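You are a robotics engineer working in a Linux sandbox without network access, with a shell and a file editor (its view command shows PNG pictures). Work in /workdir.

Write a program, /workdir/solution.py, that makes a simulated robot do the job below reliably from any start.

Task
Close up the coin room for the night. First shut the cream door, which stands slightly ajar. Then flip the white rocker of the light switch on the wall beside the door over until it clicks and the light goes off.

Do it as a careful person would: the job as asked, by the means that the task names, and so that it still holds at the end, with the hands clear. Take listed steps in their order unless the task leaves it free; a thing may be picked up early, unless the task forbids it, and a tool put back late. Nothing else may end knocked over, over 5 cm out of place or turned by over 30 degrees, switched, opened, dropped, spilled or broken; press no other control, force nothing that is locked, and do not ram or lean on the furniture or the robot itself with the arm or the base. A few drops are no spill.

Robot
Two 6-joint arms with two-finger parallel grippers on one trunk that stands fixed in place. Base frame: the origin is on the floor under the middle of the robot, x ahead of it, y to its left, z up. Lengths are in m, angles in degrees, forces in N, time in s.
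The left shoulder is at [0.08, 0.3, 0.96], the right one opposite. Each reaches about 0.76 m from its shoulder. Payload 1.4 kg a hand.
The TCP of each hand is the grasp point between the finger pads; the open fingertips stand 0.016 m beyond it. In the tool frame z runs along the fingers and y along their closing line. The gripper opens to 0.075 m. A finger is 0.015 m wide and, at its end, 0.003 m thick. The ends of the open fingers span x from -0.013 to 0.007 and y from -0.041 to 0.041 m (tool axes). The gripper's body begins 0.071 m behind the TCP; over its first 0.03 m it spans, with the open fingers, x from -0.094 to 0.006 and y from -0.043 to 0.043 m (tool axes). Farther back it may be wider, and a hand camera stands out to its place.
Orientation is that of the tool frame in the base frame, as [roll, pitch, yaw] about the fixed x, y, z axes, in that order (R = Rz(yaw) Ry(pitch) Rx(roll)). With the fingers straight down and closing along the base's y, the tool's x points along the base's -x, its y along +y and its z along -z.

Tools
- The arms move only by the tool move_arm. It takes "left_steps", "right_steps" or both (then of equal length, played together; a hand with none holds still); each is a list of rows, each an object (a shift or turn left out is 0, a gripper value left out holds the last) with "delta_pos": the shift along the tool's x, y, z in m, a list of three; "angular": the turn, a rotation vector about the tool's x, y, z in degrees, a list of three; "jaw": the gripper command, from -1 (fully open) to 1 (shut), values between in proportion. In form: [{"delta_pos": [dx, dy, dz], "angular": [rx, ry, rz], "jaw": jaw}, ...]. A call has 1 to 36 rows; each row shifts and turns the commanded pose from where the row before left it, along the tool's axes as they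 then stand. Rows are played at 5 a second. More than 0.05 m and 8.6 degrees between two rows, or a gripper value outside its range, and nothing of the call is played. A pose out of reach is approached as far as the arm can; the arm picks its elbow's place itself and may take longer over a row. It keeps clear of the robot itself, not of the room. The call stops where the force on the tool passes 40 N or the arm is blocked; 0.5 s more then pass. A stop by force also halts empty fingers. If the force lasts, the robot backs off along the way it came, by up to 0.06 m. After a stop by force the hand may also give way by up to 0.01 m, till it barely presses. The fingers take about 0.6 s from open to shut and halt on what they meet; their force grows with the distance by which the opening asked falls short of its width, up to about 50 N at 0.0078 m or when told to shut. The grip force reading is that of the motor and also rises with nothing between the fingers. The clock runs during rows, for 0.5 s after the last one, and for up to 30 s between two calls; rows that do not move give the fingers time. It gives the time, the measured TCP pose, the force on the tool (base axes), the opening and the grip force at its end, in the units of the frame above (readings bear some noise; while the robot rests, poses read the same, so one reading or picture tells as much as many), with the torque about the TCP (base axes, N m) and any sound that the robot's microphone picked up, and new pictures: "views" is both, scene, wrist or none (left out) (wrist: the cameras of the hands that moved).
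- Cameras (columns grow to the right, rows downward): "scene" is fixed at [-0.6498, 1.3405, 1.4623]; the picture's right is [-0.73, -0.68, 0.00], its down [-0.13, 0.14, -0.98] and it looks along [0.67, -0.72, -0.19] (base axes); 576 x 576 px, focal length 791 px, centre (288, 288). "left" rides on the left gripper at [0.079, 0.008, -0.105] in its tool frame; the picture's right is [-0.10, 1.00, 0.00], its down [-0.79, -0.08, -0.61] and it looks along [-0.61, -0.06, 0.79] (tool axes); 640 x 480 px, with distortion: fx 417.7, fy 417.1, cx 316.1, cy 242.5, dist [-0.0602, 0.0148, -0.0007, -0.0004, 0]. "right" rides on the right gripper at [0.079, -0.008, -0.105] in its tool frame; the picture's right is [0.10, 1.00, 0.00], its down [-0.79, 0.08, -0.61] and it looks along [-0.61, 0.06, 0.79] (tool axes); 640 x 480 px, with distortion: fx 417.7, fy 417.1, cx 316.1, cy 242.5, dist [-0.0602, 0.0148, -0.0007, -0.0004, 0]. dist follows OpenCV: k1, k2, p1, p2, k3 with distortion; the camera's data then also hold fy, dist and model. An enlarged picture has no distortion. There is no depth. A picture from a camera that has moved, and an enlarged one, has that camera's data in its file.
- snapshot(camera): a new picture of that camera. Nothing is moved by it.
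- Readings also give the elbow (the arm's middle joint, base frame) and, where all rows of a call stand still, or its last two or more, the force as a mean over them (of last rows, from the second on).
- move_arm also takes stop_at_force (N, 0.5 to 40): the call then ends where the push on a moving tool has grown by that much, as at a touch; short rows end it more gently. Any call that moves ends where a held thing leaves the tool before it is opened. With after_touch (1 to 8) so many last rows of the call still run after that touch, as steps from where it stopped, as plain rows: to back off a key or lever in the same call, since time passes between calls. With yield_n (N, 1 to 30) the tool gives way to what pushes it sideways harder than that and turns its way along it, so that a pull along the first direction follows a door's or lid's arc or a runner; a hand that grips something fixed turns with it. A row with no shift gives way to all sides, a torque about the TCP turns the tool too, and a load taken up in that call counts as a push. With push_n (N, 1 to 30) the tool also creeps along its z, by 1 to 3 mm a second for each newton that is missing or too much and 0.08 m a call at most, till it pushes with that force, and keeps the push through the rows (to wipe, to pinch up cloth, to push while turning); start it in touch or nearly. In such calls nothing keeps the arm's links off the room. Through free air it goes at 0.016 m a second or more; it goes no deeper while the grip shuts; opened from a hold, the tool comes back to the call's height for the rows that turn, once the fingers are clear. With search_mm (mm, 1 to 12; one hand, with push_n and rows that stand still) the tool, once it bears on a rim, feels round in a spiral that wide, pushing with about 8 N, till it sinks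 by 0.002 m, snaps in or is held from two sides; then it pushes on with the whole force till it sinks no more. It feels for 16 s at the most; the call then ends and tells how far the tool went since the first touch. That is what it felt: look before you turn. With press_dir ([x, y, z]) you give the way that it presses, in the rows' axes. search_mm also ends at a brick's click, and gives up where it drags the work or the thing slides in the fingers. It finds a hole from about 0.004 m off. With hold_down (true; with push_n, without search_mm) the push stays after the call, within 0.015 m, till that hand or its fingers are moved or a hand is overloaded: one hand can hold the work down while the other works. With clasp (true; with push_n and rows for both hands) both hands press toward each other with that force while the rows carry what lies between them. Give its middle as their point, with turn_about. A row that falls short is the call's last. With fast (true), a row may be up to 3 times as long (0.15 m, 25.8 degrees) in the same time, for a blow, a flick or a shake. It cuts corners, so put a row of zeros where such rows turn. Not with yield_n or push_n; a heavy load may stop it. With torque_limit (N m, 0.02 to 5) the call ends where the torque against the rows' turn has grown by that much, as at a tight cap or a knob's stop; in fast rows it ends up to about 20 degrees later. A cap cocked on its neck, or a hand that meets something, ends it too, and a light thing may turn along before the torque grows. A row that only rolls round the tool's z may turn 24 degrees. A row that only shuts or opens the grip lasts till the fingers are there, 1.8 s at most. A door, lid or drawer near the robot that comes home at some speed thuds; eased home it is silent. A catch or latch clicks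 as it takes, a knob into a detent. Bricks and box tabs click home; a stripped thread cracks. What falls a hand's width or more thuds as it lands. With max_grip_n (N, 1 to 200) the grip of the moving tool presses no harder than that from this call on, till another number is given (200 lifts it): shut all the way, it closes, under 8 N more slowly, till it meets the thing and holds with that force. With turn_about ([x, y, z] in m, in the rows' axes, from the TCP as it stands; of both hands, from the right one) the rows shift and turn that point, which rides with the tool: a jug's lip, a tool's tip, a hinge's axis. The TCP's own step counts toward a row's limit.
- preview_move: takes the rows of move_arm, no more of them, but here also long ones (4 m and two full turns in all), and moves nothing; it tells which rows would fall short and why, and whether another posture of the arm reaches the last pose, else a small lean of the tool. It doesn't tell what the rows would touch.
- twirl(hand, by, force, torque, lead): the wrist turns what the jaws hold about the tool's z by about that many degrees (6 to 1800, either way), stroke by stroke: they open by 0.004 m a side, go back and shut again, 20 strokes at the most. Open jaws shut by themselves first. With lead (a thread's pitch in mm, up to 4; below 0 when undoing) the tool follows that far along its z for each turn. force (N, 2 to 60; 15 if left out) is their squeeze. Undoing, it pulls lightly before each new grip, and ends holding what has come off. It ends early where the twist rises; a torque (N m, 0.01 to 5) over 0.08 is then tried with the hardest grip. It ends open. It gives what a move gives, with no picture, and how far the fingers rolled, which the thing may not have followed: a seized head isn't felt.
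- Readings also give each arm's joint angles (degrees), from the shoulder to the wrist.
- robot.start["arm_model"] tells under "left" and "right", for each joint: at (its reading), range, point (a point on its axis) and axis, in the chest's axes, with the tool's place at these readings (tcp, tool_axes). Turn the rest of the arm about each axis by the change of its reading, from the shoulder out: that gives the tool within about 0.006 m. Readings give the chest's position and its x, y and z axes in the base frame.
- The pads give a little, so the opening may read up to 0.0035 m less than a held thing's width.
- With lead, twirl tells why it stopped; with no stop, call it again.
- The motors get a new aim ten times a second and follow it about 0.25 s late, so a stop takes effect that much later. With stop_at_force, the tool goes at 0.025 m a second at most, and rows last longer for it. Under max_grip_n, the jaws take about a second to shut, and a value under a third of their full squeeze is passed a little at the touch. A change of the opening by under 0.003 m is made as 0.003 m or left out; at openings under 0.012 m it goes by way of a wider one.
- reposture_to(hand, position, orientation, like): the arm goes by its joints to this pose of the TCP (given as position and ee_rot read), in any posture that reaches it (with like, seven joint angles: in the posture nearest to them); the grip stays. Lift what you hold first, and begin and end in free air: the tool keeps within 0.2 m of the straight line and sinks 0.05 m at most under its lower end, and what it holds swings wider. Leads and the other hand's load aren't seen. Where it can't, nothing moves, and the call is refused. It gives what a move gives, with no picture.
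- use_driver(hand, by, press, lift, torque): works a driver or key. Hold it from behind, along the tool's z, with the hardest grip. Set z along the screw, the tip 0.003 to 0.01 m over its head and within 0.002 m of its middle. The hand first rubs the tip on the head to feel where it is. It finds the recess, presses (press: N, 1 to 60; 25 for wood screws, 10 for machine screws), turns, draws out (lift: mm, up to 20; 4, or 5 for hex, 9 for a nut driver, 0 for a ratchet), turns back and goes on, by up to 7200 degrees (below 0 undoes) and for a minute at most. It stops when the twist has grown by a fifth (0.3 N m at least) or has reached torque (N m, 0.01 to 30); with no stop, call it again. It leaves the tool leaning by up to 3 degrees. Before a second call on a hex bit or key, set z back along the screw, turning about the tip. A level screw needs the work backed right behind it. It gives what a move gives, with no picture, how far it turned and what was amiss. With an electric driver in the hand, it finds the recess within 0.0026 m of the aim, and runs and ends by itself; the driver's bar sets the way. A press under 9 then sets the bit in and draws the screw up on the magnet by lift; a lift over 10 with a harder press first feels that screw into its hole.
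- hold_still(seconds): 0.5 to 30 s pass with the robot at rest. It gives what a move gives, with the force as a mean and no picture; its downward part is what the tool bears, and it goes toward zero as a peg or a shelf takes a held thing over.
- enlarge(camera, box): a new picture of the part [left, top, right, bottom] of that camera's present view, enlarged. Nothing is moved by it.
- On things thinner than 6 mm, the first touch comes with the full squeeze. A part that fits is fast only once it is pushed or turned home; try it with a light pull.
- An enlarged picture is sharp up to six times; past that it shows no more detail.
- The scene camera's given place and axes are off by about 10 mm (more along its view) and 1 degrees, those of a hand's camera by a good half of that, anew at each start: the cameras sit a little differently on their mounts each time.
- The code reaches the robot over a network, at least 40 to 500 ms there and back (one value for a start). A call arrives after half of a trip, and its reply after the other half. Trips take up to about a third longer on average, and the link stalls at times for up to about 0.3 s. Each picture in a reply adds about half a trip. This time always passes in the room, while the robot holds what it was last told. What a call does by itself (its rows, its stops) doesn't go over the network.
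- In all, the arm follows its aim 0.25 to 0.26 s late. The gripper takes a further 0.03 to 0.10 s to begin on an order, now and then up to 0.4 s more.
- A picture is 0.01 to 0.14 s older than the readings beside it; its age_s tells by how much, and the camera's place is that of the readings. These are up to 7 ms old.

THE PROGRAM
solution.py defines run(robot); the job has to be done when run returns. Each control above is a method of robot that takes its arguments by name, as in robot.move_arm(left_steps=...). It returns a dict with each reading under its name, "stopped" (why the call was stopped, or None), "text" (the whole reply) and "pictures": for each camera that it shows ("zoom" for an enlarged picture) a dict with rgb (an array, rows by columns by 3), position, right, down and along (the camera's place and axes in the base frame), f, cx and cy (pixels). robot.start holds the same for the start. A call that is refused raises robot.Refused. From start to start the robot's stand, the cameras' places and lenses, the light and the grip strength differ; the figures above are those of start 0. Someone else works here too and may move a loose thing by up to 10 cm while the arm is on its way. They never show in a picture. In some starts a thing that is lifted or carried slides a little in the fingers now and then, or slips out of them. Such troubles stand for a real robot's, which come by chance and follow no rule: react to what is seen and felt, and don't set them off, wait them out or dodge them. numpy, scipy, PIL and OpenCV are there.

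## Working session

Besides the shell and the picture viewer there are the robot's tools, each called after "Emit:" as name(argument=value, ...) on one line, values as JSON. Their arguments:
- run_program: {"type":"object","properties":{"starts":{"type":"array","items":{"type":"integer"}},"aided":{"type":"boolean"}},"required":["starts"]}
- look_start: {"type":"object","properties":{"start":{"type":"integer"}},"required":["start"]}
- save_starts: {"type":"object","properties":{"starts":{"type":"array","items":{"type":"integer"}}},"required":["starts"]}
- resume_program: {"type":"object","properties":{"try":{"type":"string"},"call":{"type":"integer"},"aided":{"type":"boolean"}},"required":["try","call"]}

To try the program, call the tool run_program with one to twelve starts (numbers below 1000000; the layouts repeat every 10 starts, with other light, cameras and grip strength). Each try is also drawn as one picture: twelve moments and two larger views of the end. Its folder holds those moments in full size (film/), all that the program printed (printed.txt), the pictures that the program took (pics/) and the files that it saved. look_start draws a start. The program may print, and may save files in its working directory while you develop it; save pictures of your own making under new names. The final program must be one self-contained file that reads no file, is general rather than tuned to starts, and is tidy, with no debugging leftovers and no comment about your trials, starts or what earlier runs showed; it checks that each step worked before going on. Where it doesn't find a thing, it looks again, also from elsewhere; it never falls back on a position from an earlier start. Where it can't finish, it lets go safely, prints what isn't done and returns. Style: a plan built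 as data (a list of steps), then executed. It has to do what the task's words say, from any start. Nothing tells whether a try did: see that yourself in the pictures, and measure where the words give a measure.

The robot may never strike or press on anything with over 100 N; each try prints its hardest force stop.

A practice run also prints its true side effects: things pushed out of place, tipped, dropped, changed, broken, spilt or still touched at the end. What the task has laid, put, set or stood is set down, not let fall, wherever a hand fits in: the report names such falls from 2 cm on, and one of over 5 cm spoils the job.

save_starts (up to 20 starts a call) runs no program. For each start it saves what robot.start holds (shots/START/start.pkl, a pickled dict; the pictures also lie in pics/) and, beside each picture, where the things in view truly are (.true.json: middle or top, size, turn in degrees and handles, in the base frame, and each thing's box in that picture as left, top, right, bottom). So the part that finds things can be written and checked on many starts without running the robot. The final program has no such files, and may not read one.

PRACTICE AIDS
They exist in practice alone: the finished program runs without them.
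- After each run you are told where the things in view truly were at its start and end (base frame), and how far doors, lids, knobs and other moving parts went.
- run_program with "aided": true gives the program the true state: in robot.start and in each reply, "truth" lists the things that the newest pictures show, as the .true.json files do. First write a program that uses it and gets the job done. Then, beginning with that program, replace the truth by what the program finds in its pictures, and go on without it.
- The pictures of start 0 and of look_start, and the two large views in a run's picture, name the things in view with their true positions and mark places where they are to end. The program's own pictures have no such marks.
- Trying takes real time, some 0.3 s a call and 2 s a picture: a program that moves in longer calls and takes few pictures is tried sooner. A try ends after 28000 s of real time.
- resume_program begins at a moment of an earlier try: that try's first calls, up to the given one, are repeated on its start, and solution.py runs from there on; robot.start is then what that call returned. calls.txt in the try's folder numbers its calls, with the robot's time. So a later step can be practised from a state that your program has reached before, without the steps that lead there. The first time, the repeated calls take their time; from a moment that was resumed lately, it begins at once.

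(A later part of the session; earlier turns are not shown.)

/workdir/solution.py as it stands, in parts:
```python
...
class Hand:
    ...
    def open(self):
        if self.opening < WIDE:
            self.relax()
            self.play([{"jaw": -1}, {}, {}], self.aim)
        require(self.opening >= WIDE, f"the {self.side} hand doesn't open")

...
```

Emit:
run_program(starts=[100,101,102,103,104,105,106,107,108,109,110,111])

```text
start 100: the program ran to its end; ended at 110 s after 65 calls; force stops 0; side effects: none; picture: runs/012_start100/film.png
truly, at the start (base frame, m): door middle [0.624, 0.5, 0.999], turned to 7.0 degrees (shut 0.0, open 100.0); light switch rocker middle [0.636, -0.2, 1.243], turned to 7.0 degrees (shut -7.0, open 7.0); door lever middle [0.589, 0.214, 1.021], turned to -0.0 degrees (shut 0.0, open 40.0)
truly, at the end (base frame, m): door middle [0.671, 0.5, 0.999], turned to 0.1 degrees (shut 0.0, open 100.0); light switch rocker middle [0.636, -0.2, 1.243], turned to -6.9 degrees (shut -7.0, open 7.0); door lever middle [0.67, 0.211, 1.021], turned to -0.0 degrees (shut 0.0, open 40.0)
truly, parts that move: door turns from 0 (shut) to 100 (open) degrees: 7 at the start, -0 to 7 on the way, 0.1 at the end; light switch rocker turns from -7 (shut) to 7 (open) degrees: 7 at the start, -6.9 to 7 on the way, -6.9 at the end; door lever turns from 0 (shut) to 40 (open) degrees: -0 at the start, -0 to 39.1 on the way, -0 at the end
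Done: raise the hands
Done: shut the door
Done: let go of the lever
Done: switch the light off
Done: draw the hand clear

start 101: the program ran to its end; ended at 104 s after 67 calls; force stops 0; side effects: none; picture: runs/012_start101/film.png
truly, at the start (base frame, m): door middle [0.574, 0.45, 0.999], turned to 7.0 degrees (shut 0.0, open 100.0); light switch rocker middle [0.586, -0.25, 1.243], turned to 7.0 degrees (shut -7.0, open 7.0); door lever middle [0.539, 0.164, 1.021], turned to -0.0 degrees (shut 0.0, open 40.0)
truly, at the end (base frame, m): door middle [0.621, 0.45, 0.999], turned to 0.1 degrees (shut 0.0, open 100.0); light switch rocker middle [0.586, -0.25, 1.243], turned to -6.9 degrees (shut -7.0, open 7.0); door lever middle [0.62, 0.161, 1.021], turned to -0.0 degrees (shut 0.0, open 40.0)
truly, parts that move: door turns from 0 (shut) to 100 (open) degrees: 7 at the start, -0 to 7 on the way, 0.1 at the end; light switch rocker turns from -7 (shut) to 7 (open) degrees: 7 at the start, -6.9 to 7 on the way, -6.9 at the end; door lever turns from 0 (shut) to 40 (open) degrees: -0 at the start, -0 to 37.3 on the way, -0 at the end
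Done: raise the hands
Done: shut the door
Done: let go of the lever
Done: switch the light off
Done: draw the hand clear

start 102: the program ran to its end; ended at 111 s after 65 calls; force stops 0; side effects: none; picture: runs/012_start102/film.png
truly, at the start (base frame, m): door middle [0.624, 0.45, 0.999], turned to 7.0 degrees (shut 0.0, open 100.0); light switch rocker middle [0.636, -0.25, 1.243], turned to 7.0 degrees (shut -7.0, open 7.0); door lever middle [0.589, 0.164, 1.021], turned to -0.0 degrees (shut 0.0, open 40.0)
truly, at the end (base frame, m): door middle [0.672, 0.45, 0.999], turned to 0.1 degrees (shut 0.0, open 100.0); light switch rocker middle [0.636, -0.25, 1.243], turned to -7.0 degrees (shut -7.0, open 7.0); door lever middle [0.671, 0.161, 1.021], turned to -0.0 degrees (shut 0.0, open 40.0)
truly, parts that move: door turns from 0 (shut) to 100 (open) degrees: 7 at the start, -0 to 7 on the way, 0.1 at the end; light switch rocker turns from -7 (shut) to 7 (open) degrees: 7 at the start, -7 to 7 on the way, -7 at the end; door lever turns from 0 (shut) to 40 (open) degrees: -0 at the start, -0 to 35.8 on the way, -0 at the end
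Done: raise the hands
Done: shut the door
Done: let go of the lever
Done: switch the light off
Done: draw the hand clear

start 103: the program ran to its end; ended at 103 s after 65 calls; force stops 0; side effects: none; picture: runs/012_start103/film.png
truly, at the start (base frame, m): door middle [0.624, 0.5, 0.999], turned to 7.0 degrees (shut 0.0, open 100.0); light switch rocker middle [0.636, -0.2, 1.243], turned to 7.0 degrees (shut -7.0, open 7.0); door lever middle [0.589, 0.214, 1.021], turned to -0.0 degrees (shut 0.0, open 40.0)
truly, at the end (base frame, m): door middle [0.671, 0.5, 0.999], turned to 0.1 degrees (shut 0.0, open 100.0); light switch rocker middle [0.636, -0.2, 1.243], turned to -6.9 degrees (shut -7.0, open 7.0); door lever middle [0.671, 0.211, 1.021], turned to -0.0 degrees (shut 0.0, open 40.0)
truly, parts that move: door turns from 0 (shut) to 100 (open) degrees: 7 at the start, -0 to 7 on the way, 0.1 at the end; light switch rocker turns from -7 (shut) to 7 (open) degrees: 7 at the start, -6.9 to 7 on the way, -6.9 at the end; door lever turns from 0 (shut) to 40 (open) degrees: -0 at the start, -0 to 37.6 on the way, -0 at the end
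Done: raise the hands
Done: shut the door
Done: let go of the lever
Done: switch the light off
Done: draw the hand clear

start 104: the program ran to its end; ended at 105 s after 67 calls; force stops 0; side effects: none; picture: runs/012_start104/film.png
truly, at the start (base frame, m): door middle [0.574, 0.45, 0.999], turned to 7.0 degrees (shut 0.0, open 100.0); light switch rocker middle [0.586, -0.25, 1.243], turned to 7.0 degrees (shut -7.0, open 7.0); door lever middle [0.539, 0.164, 1.021], turned to -0.0 degrees (shut 0.0, open 40.0)
truly, at the end (base frame, m): door middle [0.621, 0.45, 0.999], turned to 0.1 degrees (shut 0.0, open 100.0); light switch rocker middle [0.586, -0.25, 1.243], turned to -6.9 degrees (shut -7.0, open 7.0); door lever middle [0.62, 0.161, 1.021], turned to -0.0 degrees (shut 0.0, open 40.0)
truly, parts that move: door turns from 0 (shut) to 100 (open) degrees: 7 at the start, -0 to 7 on the way, 0.1 at the end; light switch rocker turns from -7 (shut) to 7 (open) degrees: 7 at the start, -6.9 to 7 on the way, -6.9 at the end; door lever turns from 0 (shut) to 40 (open) degrees: -0 at the start, -0 to 37.5 on the way, -0 at the end
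Done: raise the hands
Done: shut the door
Done: let go of the lever
Done: switch the light off
Done: draw the hand clear

start 105: the program ran to its end; ended at 98 s after 66 calls; force stops 0; side effects: none; picture: runs/012_start105/film.png
truly, at the start (base frame, m): door middle [0.624, 0.45, 0.999], turned to 7.0 degrees (shut 0.0, open 100.0); light switch rocker middle [0.636, -0.25, 1.243], turned to 7.0 degrees (shut -7.0, open 7.0); door lever middle [0.589, 0.164, 1.021], turned to -0.0 degrees (shut 0.0, open 40.0)
truly, at the end (base frame, m): door middle [0.671, 0.45, 0.999], turned to 0.1 degrees (shut 0.0, open 100.0); light switch rocker middle [0.636, -0.25, 1.243], turned to -6.9 degrees (shut -7.0, open 7.0); door lever middle [0.671, 0.161, 1.021], turned to -0.0 degrees (shut 0.0, open 40.0)
truly, parts that move: door turns from 0 (shut) to 100 (open) degrees: 7 at the start, -0 to 7 on the way, 0.1 at the end; light switch rocker turns from -7 (shut) to 7 (open) degrees: 7 at the start, -6.9 to 7 on the way, -6.9 at the end; door lever turns from 0 (shut) to 40 (open) degrees: -0 at the start, -0 to 37.2 on the way, -0 at the end
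Done: raise the hands
Done: shut the door
Done: let go of the lever
Done: switch the light off
Done: draw the hand clear

start 106: the program ran to its end; ended at 96 s after 65 calls; force stops 0; side effects: none; picture: runs/012_start106/film.png
truly, at the start (base frame, m): door middle [0.624, 0.5, 0.999], turned to 7.0 degrees (shut 0.0, open 100.0); light switch rocker middle [0.636, -0.2, 1.243], turned to 7.0 degrees (shut -7.0, open 7.0); door lever middle [0.589, 0.214, 1.021], turned to -0.0 degrees (shut 0.0, open 40.0)
truly, at the end (base frame, m): door middle [0.671, 0.5, 0.999], turned to 0.1 degrees (shut 0.0, open 100.0); light switch rocker middle [0.636, -0.2, 1.243], turned to -7.0 degrees (shut -7.0, open 7.0); door lever middle [0.67, 0.211, 1.021], turned to -0.0 degrees (shut 0.0, open 40.0)
truly, parts that move: door turns from 0 (shut) to 100 (open) degrees: 7 at the start, -0 to 7 on the way, 0.1 at the end; light switch rocker turns from -7 (shut) to 7 (open) degrees: 7 at the start, -7 to 7 on the way, -7 at the end; door lever turns from 0 (shut) to 40 (open) degrees: -0 at the start, -0 to 37.5 on the way, -0 at the end
Done: raise the hands
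Done: shut the door
Done: let go of the lever
Done: switch the light off
Done: draw the hand clear

start 107: the program ran to its end; ended at 111 s after 65 calls; force stops 0; side effects: none; picture: runs/012_start107/film.png
truly, at the start (base frame, m): door middle [0.574, 0.45, 0.999], turned to 7.0 degrees (shut 0.0, open 100.0); light switch rocker middle [0.586, -0.25, 1.243], turned to 7.0 degrees (shut -7.0, open 7.0); door lever middle [0.539, 0.164, 1.021], turned to -0.0 degrees (shut 0.0, open 40.0)
truly, at the end (base frame, m): door middle [0.621, 0.45, 0.999], turned to 0.1 degrees (shut 0.0, open 100.0); light switch rocker middle [0.586, -0.25, 1.243], turned to -6.9 degrees (shut -7.0, open 7.0); door lever middle [0.62, 0.161, 1.021], turned to -0.0 degrees (shut 0.0, open 40.0)
truly, parts that move: door turns from 0 (shut) to 100 (open) degrees: 7 at the start, -0 to 7 on the way, 0.1 at the end; light switch rocker turns from -7 (shut) to 7 (open) degrees: 7 at the start, -6.9 to 7 on the way, -6.9 at the end; door lever turns from 0 (shut) to 40 (open) degrees: -0 at the start, -0 to 38.3 on the way, -0 at the end
Done: raise the hands
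Done: shut the door
Done: let go of the lever
Done: switch the light off
Done: draw the hand clear

start 108: the program ran to its end; ended at 106 s after 65 calls; force stops 0; side effects: none; picture: runs/012_start108/film.png
truly, at the start (base frame, m): door middle [0.624, 0.45, 0.999], turned to 7.0 degrees (shut 0.0, open 100.0); light switch rocker middle [0.636, -0.25, 1.243], turned to 7.0 degrees (shut -7.0, open 7.0); door lever middle [0.589, 0.164, 1.021], turned to -0.0 degrees (shut 0.0, open 40.0)
truly, at the end (base frame, m): door middle [0.671, 0.45, 0.999], turned to 0.1 degrees (shut 0.0, open 100.0); light switch rocker middle [0.636, -0.25, 1.243], turned to -6.9 degrees (shut -7.0, open 7.0); door lever middle [0.67, 0.161, 1.021], turned to -0.0 degrees (shut 0.0, open 40.0)
truly, parts that move: door turns from 0 (shut) to 100 (open) degrees: 7 at the start, -0 to 7 on the way, 0.1 at the end; light switch rocker turns from -7 (shut) to 7 (open) degrees: 7 at the start, -6.9 to 7 on the way, -6.9 at the end; door lever turns from 0 (shut) to 40 (open) degrees: -0 at the start, -0 to 36.7 on the way, -0 at the end
Done: raise the hands
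Done: shut the door
Done: let go of the lever
Done: switch the light off
Done: draw the hand clear

start 109: the program ran to its end; ended at 97 s after 65 calls; force stops 0; side effects: none; picture: runs/012_start109/film.png
truly, at the start (base frame, m): door middle [0.624, 0.5, 0.999], turned to 7.0 degrees (shut 0.0, open 100.0); light switch rocker middle [0.636, -0.2, 1.243], turned to 7.0 degrees (shut -7.0, open 7.0); door lever middle [0.589, 0.214, 1.021], turned to -0.0 degrees (shut 0.0, open 40.0)
truly, at the end (base frame, m): door middle [0.671, 0.5, 0.999], turned to 0.1 degrees (shut 0.0, open 100.0); light switch rocker middle [0.636, -0.2, 1.243], turned to -7.0 degrees (shut -7.0, open 7.0); door lever middle [0.67, 0.211, 1.021], turned to -0.0 degrees (shut 0.0, open 40.0)
truly, parts that move: door turns from 0 (shut) to 100 (open) degrees: 7 at the start, -0 to 7 on the way, 0.1 at the end; light switch rocker turns from -7 (shut) to 7 (open) degrees: 7 at the start, -7 to 7 on the way, -7 at the end; door lever turns from 0 (shut) to 40 (open) degrees: -0 at the start, -0 to 39.8 on the way, -0 at the end
Done: raise the hands
Done: shut the door
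Done: let go of the lever
Done: switch the light off
Done: draw the hand clear

start 110: the program ran to its end; ended at 105 s after 66 calls; force stops 0; side effects: none; picture: runs/012_start110/film.png
truly, at the start (base frame, m): door middle [0.624, 0.5, 0.999], turned to 7.0 degrees (shut 0.0, open 100.0); light switch rocker middle [0.636, -0.2, 1.243], turned to 7.0 degrees (shut -7.0, open 7.0); door lever middle [0.589, 0.214, 1.021], turned to -0.0 degrees (shut 0.0, open 40.0)
truly, at the end (base frame, m): door middle [0.672, 0.5, 0.999], turned to 0.1 degrees (shut 0.0, open 100.0); light switch rocker middle [0.636, -0.2, 1.243], turned to -7.0 degrees (shut -7.0, open 7.0); door lever middle [0.671, 0.211, 1.021], turned to -0.0 degrees (shut 0.0, open 40.0)
truly, parts that move: door turns from 0 (shut) to 100 (open) degrees: 7 at the start, -0 to 7 on the way, 0.1 at the end; light switch rocker turns from -7 (shut) to 7 (open) degrees: 7 at the start, -7 to 7 on the way, -7 at the end; door lever turns from 0 (shut) to 40 (open) degrees: -0 at the start, -0 to 39.3 on the way, -0 at the end
Done: raise the hands
Done: shut the door
Done: let go of the lever
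Done: switch the light off
Done: draw the hand clear

start 111: the program ran to its end; ended at 99 s after 68 calls; force stops 0; side effects: none; picture: runs/012_start111/film.png
truly, at the start (base frame, m): door middle [0.574, 0.45, 0.999], turned to 7.0 degrees (shut 0.0, open 100.0); light switch rocker middle [0.586, -0.25, 1.243], turned to 7.0 degrees (shut -7.0, open 7.0); door lever middle [0.539, 0.164, 1.021], turned to -0.0 degrees (shut 0.0, open 40.0)
truly, at the end (base frame, m): door middle [0.621, 0.45, 0.999], turned to 0.1 degrees (shut 0.0, open 100.0); light switch rocker middle [0.586, -0.25, 1.243], turned to -7.0 degrees (shut -7.0, open 7.0); door lever middle [0.62, 0.161, 1.021], turned to -0.0 degrees (shut 0.0, open 40.0)
truly, parts that move: door turns from 0 (shut) to 100 (open) degrees: 7 at the start, -0 to 7 on the way, 0.1 at the end; light switch rocker turns from -7 (shut) to 7 (open) degrees: 7 at the start, -7 to 7 on the way, -7 at the end; door lever turns from 0 (shut) to 40 (open) degrees: -0 at the start, -0 to 37.5 on the way, -0 at the end
Done: raise the hands
Done: shut the door
Done: let go of the lever
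Done: switch the light off
Done: draw the hand clear
```

View /workdir/runs/012_start107/film.png

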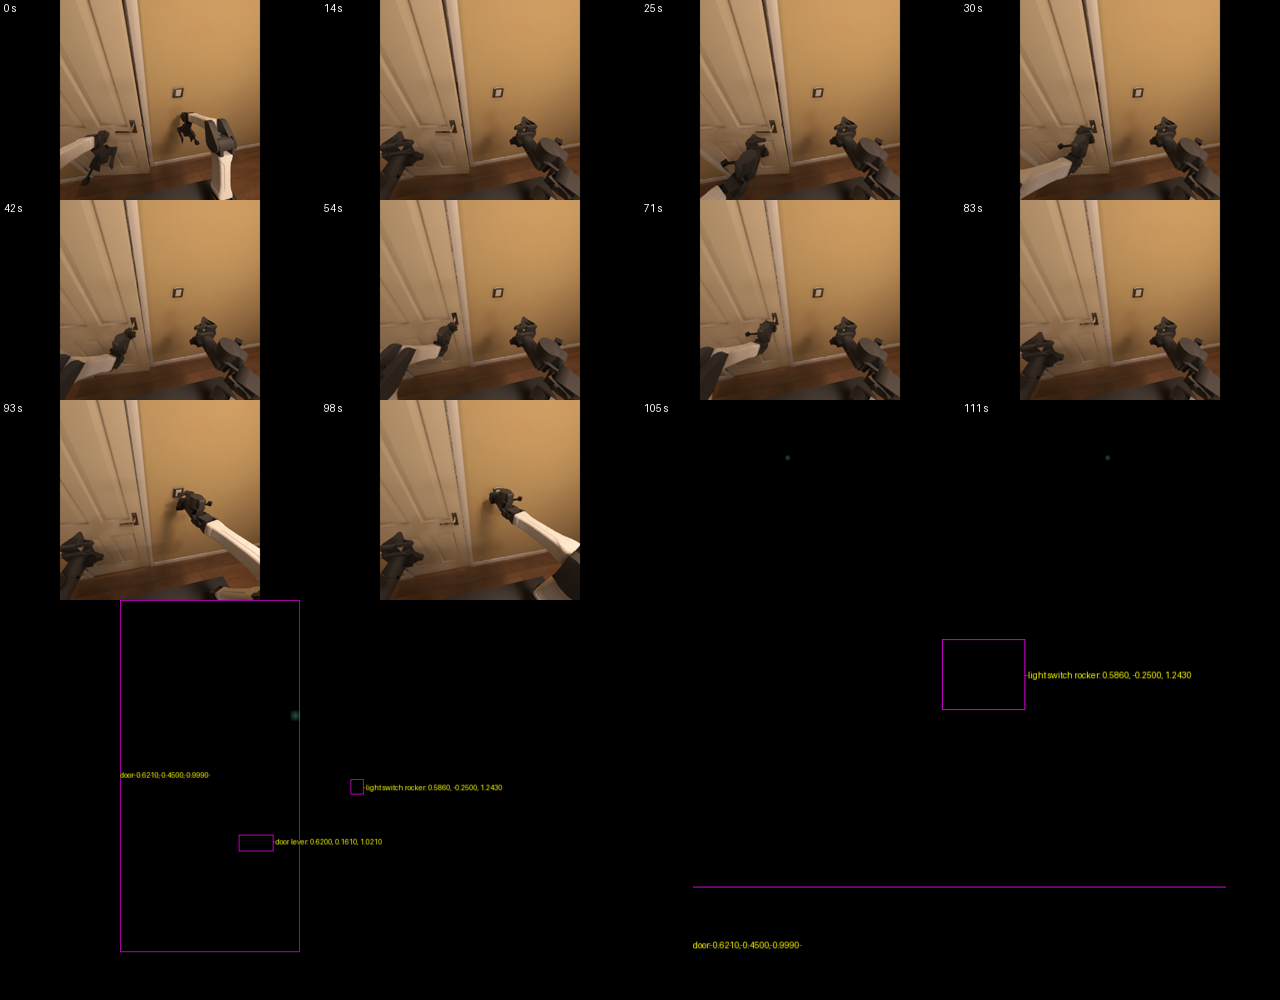

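Emit:
run_program(starts=[2314,15877,40262,77549,123451,250993,388106,471235,566778,690020,812344,999987])

```text
start 2314: the program ran to its end; ended at 110 s after 65 calls; force stops 0; side effects: none; picture: runs/013_start2314/film.png
truly, at the start (base frame, m): door middle [0.574, 0.45, 0.999], turned to 7.0 degrees (shut 0.0, open 100.0); light switch rocker middle [0.586, -0.25, 1.243], turned to 7.0 degrees (shut -7.0, open 7.0); door lever middle [0.539, 0.164, 1.021], turned to -0.0 degrees (shut 0.0, open 40.0)
truly, at the end (base frame, m): door middle [0.621, 0.45, 0.999], turned to 0.1 degrees (shut 0.0, open 100.0); light switch rocker middle [0.586, -0.25, 1.243], turned to -7.0 degrees (shut -7.0, open 7.0); door lever middle [0.62, 0.161, 1.021], turned to -0.0 degrees (shut 0.0, open 40.0)
truly, parts that move: door turns from 0 (shut) to 100 (open) degrees: 7 at the start, 0 to 7 on the way, 0.1 at the end; light switch rocker turns from -7 (shut) to 7 (open) degrees: 7 at the start, -7 to 7 on the way, -7 at the end; door lever turns from 0 (shut) to 40 (open) degrees: -0 at the start, -0 to 37.3 on the way, -0 at the end
Done: raise the hands
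Done: shut the door
Done: let go of the lever
Done: switch the light off
Done: draw the hand clear

start 15877: the program ran to its end; ended at 99 s after 65 calls; force stops 0; side effects: none; picture: runs/013_start15877/film.png
truly, at the start (base frame, m): door middle [0.574, 0.45, 0.999], turned to 7.0 degrees (shut 0.0, open 100.0); light switch rocker middle [0.586, -0.25, 1.243], turned to 7.0 degrees (shut -7.0, open 7.0); door lever middle [0.539, 0.164, 1.021], turned to -0.0 degrees (shut 0.0, open 40.0)
truly, at the end (base frame, m): door middle [0.621, 0.45, 0.999], turned to 0.1 degrees (shut 0.0, open 100.0); light switch rocker middle [0.586, -0.25, 1.243], turned to -6.9 degrees (shut -7.0, open 7.0); door lever middle [0.62, 0.161, 1.021], turned to -0.0 degrees (shut 0.0, open 40.0)
truly, parts that move: door turns from 0 (shut) to 100 (open) degrees: 7 at the start, -0 to 7 on the way, 0.1 at the end; light switch rocker turns from -7 (shut) to 7 (open) degrees: 7 at the start, -6.9 to 7 on the way, -6.9 at the end; door lever turns from 0 (shut) to 40 (open) degrees: -0 at the start, -0 to 37.5 on the way, -0 at the end
Done: raise the hands
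Done: shut the door
Done: let go of the lever
Done: switch the light off
Done: draw the hand clear

start 40262: the program ran to its end; ended at 109 s after 65 calls; force stops 0; side effects: none; picture: runs/013_start40262/film.png
truly, at the start (base frame, m): door middle [0.624, 0.45, 0.999], turned to 7.0 degrees (shut 0.0, open 100.0); light switch rocker middle [0.636, -0.25, 1.243], turned to 7.0 degrees (shut -7.0, open 7.0); door lever middle [0.589, 0.164, 1.021], turned to -0.0 degrees (shut 0.0, open 40.0)
truly, at the end (base frame, m): door middle [0.671, 0.45, 0.999], turned to 0.1 degrees (shut 0.0, open 100.0); light switch rocker middle [0.636, -0.25, 1.243], turned to -6.9 degrees (shut -7.0, open 7.0); door lever middle [0.671, 0.161, 1.021], turned to -0.0 degrees (shut 0.0, open 40.0)
truly, parts that move: door turns from 0 (shut) to 100 (open) degrees: 7 at the start, -0 to 7 on the way, 0.1 at the end; light switch rocker turns from -7 (shut) to 7 (open) degrees: 7 at the start, -6.9 to 7 on the way, -6.9 at the end; door lever turns from 0 (shut) to 40 (open) degrees: -0 at the start, -0 to 35.6 on the way, -0 at the end
Done: raise the hands
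Done: shut the door
Done: let go of the lever
Done: switch the light off
Done: draw the hand clear

start 77549: the program ran to its end; ended at 96 s after 64 calls; force stops 0; side effects: none; picture: runs/013_start77549/film.png
truly, at the start (base frame, m): door middle [0.624, 0.5, 0.999], turned to 7.0 degrees (shut 0.0, open 100.0); light switch rocker middle [0.636, -0.2, 1.243], turned to 7.0 degrees (shut -7.0, open 7.0); door lever middle [0.589, 0.214, 1.021], turned to -0.0 degrees (shut 0.0, open 40.0)
truly, at the end (base frame, m): door middle [0.671, 0.5, 0.999], turned to 0.1 degrees (shut 0.0, open 100.0); light switch rocker middle [0.636, -0.2, 1.243], turned to -6.9 degrees (shut -7.0, open 7.0); door lever middle [0.671, 0.211, 1.021], turned to -0.0 degrees (shut 0.0, open 40.0)
truly, parts that move: door turns from 0 (shut) to 100 (open) degrees: 7 at the start, 0 to 7 on the way, 0.1 at the end; light switch rocker turns from -7 (shut) to 7 (open) degrees: 7 at the start, -6.9 to 7 on the way, -6.9 at the end; door lever turns from 0 (shut) to 40 (open) degrees: -0 at the start, -0 to 39.8 on the way, -0 at the end
Done: raise the hands
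Done: shut the door
Done: let go of the lever
Done: switch the light off
Done: draw the hand clear

start 123451: the program ran to its end; ended at 98 s after 66 calls; force stops 0; side effects: none; picture: runs/013_start123451/film.png
truly, at the start (base frame, m): door middle [0.574, 0.45, 0.999], turned to 7.0 degrees (shut 0.0, open 100.0); light switch rocker middle [0.586, -0.25, 1.243], turned to 7.0 degrees (shut -7.0, open 7.0); door lever middle [0.539, 0.164, 1.021], turned to -0.0 degrees (shut 0.0, open 40.0)
truly, at the end (base frame, m): door middle [0.621, 0.45, 0.999], turned to 0.1 degrees (shut 0.0, open 100.0); light switch rocker middle [0.586, -0.25, 1.243], turned to -7.0 degrees (shut -7.0, open 7.0); door lever middle [0.62, 0.161, 1.021], turned to -0.0 degrees (shut 0.0, open 40.0)
truly, parts that move: door turns from 0 (shut) to 100 (open) degrees: 7 at the start, -0 to 7 on the way, 0.1 at the end; light switch rocker turns from -7 (shut) to 7 (open) degrees: 7 at the start, -7 to 7 on the way, -7 at the end; door lever turns from 0 (shut) to 40 (open) degrees: -0 at the start, -0 to 37.7 on the way, -0 at the end
Done: raise the hands
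Done: shut the door
Done: let go of the lever
Done: switch the light off
Done: draw the hand clear

start 250993: the program ran to its end; ended at 104 s after 66 calls; force stops 0; side effects: none; picture: runs/013_start250993/film.png
truly, at the start (base frame, m): door middle [0.624, 0.5, 0.999], turned to 7.0 degrees (shut 0.0, open 100.0); light switch rocker middle [0.636, -0.2, 1.243], turned to 7.0 degrees (shut -7.0, open 7.0); door lever middle [0.589, 0.214, 1.021], turned to -0.0 degrees (shut 0.0, open 40.0)
truly, at the end (base frame, m): door middle [0.671, 0.5, 0.999], turned to 0.1 degrees (shut 0.0, open 100.0); light switch rocker middle [0.636, -0.2, 1.243], turned to -7.0 degrees (shut -7.0, open 7.0); door lever middle [0.67, 0.211, 1.021], turned to -0.0 degrees (shut 0.0, open 40.0)
truly, parts that move: door turns from 0 (shut) to 100 (open) degrees: 7 at the start, -0 to 7 on the way, 0.1 at the end; light switch rocker turns from -7 (shut) to 7 (open) degrees: 7 at the start, -7 to 7 on the way, -7 at the end; door lever turns from 0 (shut) to 40 (open) degrees: -0 at the start, -0 to 37.4 on the way, -0 at the end
Done: raise the hands
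Done: shut the door
Done: let go of the lever
Done: switch the light off
Done: draw the hand clear

start 388106: the program ran to its end; ended at 102 s after 64 calls; force stops 0; side effects: none; picture: runs/013_start388106/film.png
truly, at the start (base frame, m): door middle [0.624, 0.5, 0.999], turned to 7.0 degrees (shut 0.0, open 100.0); light switch rocker middle [0.636, -0.2, 1.243], turned to 7.0 degrees (shut -7.0, open 7.0); door lever middle [0.589, 0.214, 1.021], turned to -0.0 degrees (shut 0.0, open 40.0)
truly, at the end (base frame, m): door middle [0.671, 0.5, 0.999], turned to 0.1 degrees (shut 0.0, open 100.0); light switch rocker middle [0.636, -0.2, 1.243], turned to -6.9 degrees (shut -7.0, open 7.0); door lever middle [0.67, 0.211, 1.021], turned to -0.0 degrees (shut 0.0, open 40.0)
truly, parts that move: door turns from 0 (shut) to 100 (open) degrees: 7 at the start, -0 to 7 on the way, 0.1 at the end; light switch rocker turns from -7 (shut) to 7 (open) degrees: 7 at the start, -6.9 to 7 on the way, -6.9 at the end; door lever turns from 0 (shut) to 40 (open) degrees: -0 at the start, -0 to 37.3 on the way, -0 at the end
Done: raise the hands
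Done: shut the door
Done: let go of the lever
Done: switch the light off
Done: draw the hand clear

start 471235: the program ran to its end; ended at 99 s after 66 calls; force stops 0; side effects: none; picture: runs/013_start471235/film.png
truly, at the start (base frame, m): door middle [0.624, 0.45, 0.999], turned to 7.0 degrees (shut 0.0, open 100.0); light switch rocker middle [0.636, -0.25, 1.243], turned to 7.0 degrees (shut -7.0, open 7.0); door lever middle [0.589, 0.164, 1.021], turned to -0.0 degrees (shut 0.0, open 40.0)
truly, at the end (base frame, m): door middle [0.671, 0.45, 0.999], turned to 0.1 degrees (shut 0.0, open 100.0); light switch rocker middle [0.636, -0.25, 1.243], turned to -7.0 degrees (shut -7.0, open 7.0); door lever middle [0.671, 0.161, 1.021], turned to -0.0 degrees (shut 0.0, open 40.0)
truly, parts that move: door turns from 0 (shut) to 100 (open) degrees: 7 at the start, -0 to 7 on the way, 0.1 at the end; light switch rocker turns from -7 (shut) to 7 (open) degrees: 7 at the start, -7 to 7 on the way, -7 at the end; door lever turns from 0 (shut) to 40 (open) degrees: -0 at the start, -0 to 37.4 on the way, -0 at the end
Done: raise the hands
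Done: shut the door
Done: let go of the lever
Done: switch the light off
Done: draw the hand clear

start 566778: the program ran to its end; ended at 110 s after 65 calls; force stops 0; side effects: none; picture: runs/013_start566778/film.png
truly, at the start (base frame, m): door middle [0.624, 0.45, 0.999], turned to 7.0 degrees (shut 0.0, open 100.0); light switch rocker middle [0.636, -0.25, 1.243], turned to 7.0 degrees (shut -7.0, open 7.0); door lever middle [0.589, 0.164, 1.021], turned to -0.0 degrees (shut 0.0, open 40.0)
truly, at the end (base frame, m): door middle [0.671, 0.45, 0.999], turned to 0.1 degrees (shut 0.0, open 100.0); light switch rocker middle [0.636, -0.25, 1.243], turned to -6.9 degrees (shut -7.0, open 7.0); door lever middle [0.67, 0.161, 1.021], turned to -0.0 degrees (shut 0.0, open 40.0)
truly, parts that move: door turns from 0 (shut) to 100 (open) degrees: 7 at the start, -0 to 7 on the way, 0.1 at the end; light switch rocker turns from -7 (shut) to 7 (open) degrees: 7 at the start, -6.9 to 7 on the way, -6.9 at the end; door lever turns from 0 (shut) to 40 (open) degrees: -0 at the start, -0 to 35.8 on the way, -0 at the end
Done: raise the hands
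Done: shut the door
Done: let go of the lever
Done: switch the light off
Done: draw the hand clear

start 690020: the program ran to its end; ended at 114 s after 65 calls; force stops 0; side effects: none; picture: runs/013_start690020/film.png
truly, at the start (base frame, m): door middle [0.624, 0.5, 0.999], turned to 7.0 degrees (shut 0.0, open 100.0); light switch rocker middle [0.636, -0.2, 1.243], turned to 7.0 degrees (shut -7.0, open 7.0); door lever middle [0.589, 0.214, 1.021], turned to -0.0 degrees (shut 0.0, open 40.0)
truly, at the end (base frame, m): door middle [0.671, 0.5, 0.999], turned to 0.1 degrees (shut 0.0, open 100.0); light switch rocker middle [0.636, -0.2, 1.243], turned to -6.9 degrees (shut -7.0, open 7.0); door lever middle [0.671, 0.211, 1.021], turned to -0.0 degrees (shut 0.0, open 40.0)
truly, parts that move: door turns from 0 (shut) to 100 (open) degrees: 7 at the start, -0 to 7 on the way, 0.1 at the end; light switch rocker turns from -7 (shut) to 7 (open) degrees: 7 at the start, -6.9 to 7 on the way, -6.9 at the end; door lever turns from 0 (shut) to 40 (open) degrees: -0 at the start, -0 to 39.4 on the way, -0 at the end
Done: raise the hands
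Done: shut the door
Done: let go of the lever
Done: switch the light off
Done: draw the hand clear

start 812344: the program ran to its end; ended at 101 s after 67 calls; force stops 0; side effects: none; picture: runs/013_start812344/film.png
truly, at the start (base frame, m): door middle [0.574, 0.45, 0.999], turned to 7.0 degrees (shut 0.0, open 100.0); light switch rocker middle [0.586, -0.25, 1.243], turned to 7.0 degrees (shut -7.0, open 7.0); door lever middle [0.539, 0.164, 1.021], turned to -0.0 degrees (shut 0.0, open 40.0)
truly, at the end (base frame, m): door middle [0.621, 0.45, 0.999], turned to 0.1 degrees (shut 0.0, open 100.0); light switch rocker middle [0.586, -0.25, 1.243], turned to -7.0 degrees (shut -7.0, open 7.0); door lever middle [0.62, 0.161, 1.021], turned to -0.0 degrees (shut 0.0, open 40.0)
truly, parts that move: door turns from 0 (shut) to 100 (open) degrees: 7 at the start, -0 to 7 on the way, 0.1 at the end; light switch rocker turns from -7 (shut) to 7 (open) degrees: 7 at the start, -7 to 7 on the way, -7 at the end; door lever turns from 0 (shut) to 40 (open) degrees: -0 at the start, -0 to 37 on the way, -0 at the end
Done: raise the hands
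Done: shut the door
Done: let go of the lever
Done: switch the light off
Done: draw the hand clear

start 999987: the program ran to its end; ended at 115 s after 64 calls; force stops 0; side effects: none; picture: runs/013_start999987/film.png
truly, at the start (base frame, m): door middle [0.574, 0.45, 0.999], turned to 7.0 degrees (shut 0.0, open 100.0); light switch rocker middle [0.586, -0.25, 1.243], turned to 7.0 degrees (shut -7.0, open 7.0); door lever middle [0.539, 0.164, 1.021], turned to -0.0 degrees (shut 0.0, open 40.0)
truly, at the end (base frame, m): door middle [0.621, 0.45, 0.999], turned to 0.1 degrees (shut 0.0, open 100.0); light switch rocker middle [0.586, -0.25, 1.243], turned to -6.9 degrees (shut -7.0, open 7.0); door lever middle [0.62, 0.161, 1.021], turned to -0.0 degrees (shut 0.0, open 40.0)
truly, parts that move: door turns from 0 (shut) to 100 (open) degrees: 7 at the start, -0 to 7 on the way, 0.1 at the end; light switch rocker turns from -7 (shut) to 7 (open) degrees: 7 at the start, -6.9 to 7 on the way, -6.9 at the end; door lever turns from 0 (shut) to 40 (open) degrees: -0 at the start, -0 to 37.8 on the way, -0 at the end
Done: raise the hands
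Done: shut the door
Done: let go of the lever
Done: switch the light off
Done: draw the hand clear
```

```bash
cd /workdir && python3 - <<'EOF'
import glob,numpy as np
from PIL import Image
for d in sorted(glob.glob('runs/01[23]_*')):
    f=sorted(glob.glob(d+'/film/*'))
    print(d[5:],len(f),round(np.array(Image.open(f[0]).convert('RGB')).mean()),'->',round(np.array(Image.open(f[-1]).convert('RGB')).mean(),1),open(d+'/solution.py').read()==open('solution.py').read())
EOF
grep -nE "truth|pickle|open\(['\"]|imwrite|savez" solution.py; wc -l solution.py; sed -n '520,620p' solution.py
```

```text
012_start100 12 63 -> 0.0 True
012_start101 12 64 -> 0.0 True
012_start102 12 61 -> 0.0 True
012_start103 12 59 -> 0.0 True
012_start104 12 62 -> 0.0 True
012_start105 12 67 -> 0.0 True
012_start106 12 59 -> 0.0 True
012_start107 12 69 -> 0.0 True
012_start108 12 63 -> 0.0 True
012_start109 12 63 -> 0.0 True
012_start110 12 65 -> 0.0 True
012_start111 12 62 -> 0.0 True
013_start123451 12 59 -> 0.0 True
013_start15877 12 63 -> 0.0 True
013_start2314 12 60 -> 0.0 True
013_start250993 12 65 -> 0.0 True
013_start388106 12 63 -> 0.0 True
013_start40262 12 63 -> 0.0 True
013_start471235 12 63 -> 0.0 True
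013_start566778 12 64 -> 0.0 True
013_start690020 12 60 -> 0.0 True
013_start77549 12 68 -> 0.0 True
013_start812344 12 63 -> 0.0 True
013_start999987 12 64 -> 0.0 True
615 solution.py
    Seen from aside, the raised end looks the wider one, as more of its flank shows.
    """
    hand, rocker = job.hand, job.found[ROCKER.name]
    top, bottom = rocker.outline[:2], rocker.outline[2:]
    ends = sorted((top, bottom), key=lambda end: -np.linalg.norm(end[0] - end[1]))
    lit = brightness(job.robot.snapshot(camera="scene")["pictures"]["scene"])
    hand.shut()
    for end in ends:
        spot = rocker.middle + 0.65 * (end.mean(axis=0) - rocker.middle)
        fingertips = rocker.skew @ hand.pose[1] @ (FINGERTIP * [0, 0, 1])
        ready = spot - fingertips - 0.02 * AHEAD
        hand.settle(ready, within=0.003)
        hand.press(AHEAD, FIRM, stride=0.0025, limit=0.035, until_click=True)
        hand.move(ready, stride=0.008)
        if brightness(job.robot.snapshot(camera="scene")["pictures"]["scene"]) < 0.5 * lit:
            return
    raise Failed("the light is still on")


def let_go(job):
    """Leave what the working hand holds or touches at rest, and draw the hand clear."""
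    hand = job.hand
    if hand is None:
        return
    if hand.opening > EMPTY:
        if job.turned:
            let_lever_up(job)
        hand.open()
    back = np.clip(hand.position[0] - SEARCH_POSES[0][0], 0, CLEARANCE)
    clear = hand.position - back * AHEAD
    hand.move(clear, stride=0.012)
    require(hand.position[0] < clear[0] + 0.03, f"the {hand.side} hand isn't clear")
    hand.open()
    job.hand, job.turned = None, 0


# --- The plan -----------------------------------------------------------------------

ATTEMPTS = len(LEVER_TURNS)

# Each goal with its steps, a step being (function, arguments...). A step that fails has
# the hand let go and its goal begun again; no goal is begun before the last is reached.
PLAN = [
    ("raise the hands", [
        (raise_hands,),
    ]),
    ("shut the door", [
        (search, LEVER, ROCKER),
        (measure, LEVER),
        (grip_lever,),
        (turn_lever_down,),
        (ease_door_home,),
        (let_lever_up,),
        (test_latch,),
    ]),
    ("let go of the lever", [
        (let_go,),
    ]),
    ("switch the light off", [
        (search, ROCKER),
        (measure, ROCKER),
        (press_rocker,),
    ]),
    ("draw the hand clear", [
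        (let_go,),
    ]),
]


def carry_out(job, steps):
    """Run steps in order; false as soon as one of them fails."""
    for action, *arguments in steps:
        try:
            action(job, *arguments)
        except (Failed, job.robot.Refused) as trouble:
            print(f"{action.__name__.replace('_', ' ')}: {trouble}")
            return False
    return True


def reach_goal(job, steps):
    for job.attempt in range(ATTEMPTS):
        if carry_out(job, steps):
            return True
        if not any(carry_out(job, [(let_go,)]) for _ in range(2)):
            break
    return False


def run(robot):
    job = Job(robot)
    for index, (goal, steps) in enumerate(PLAN):
        if not reach_goal(job, steps):
            print("Not done: " + "; ".join(name for name, _ in PLAN[index:]))
            return
        print("Done: " + goal)
```

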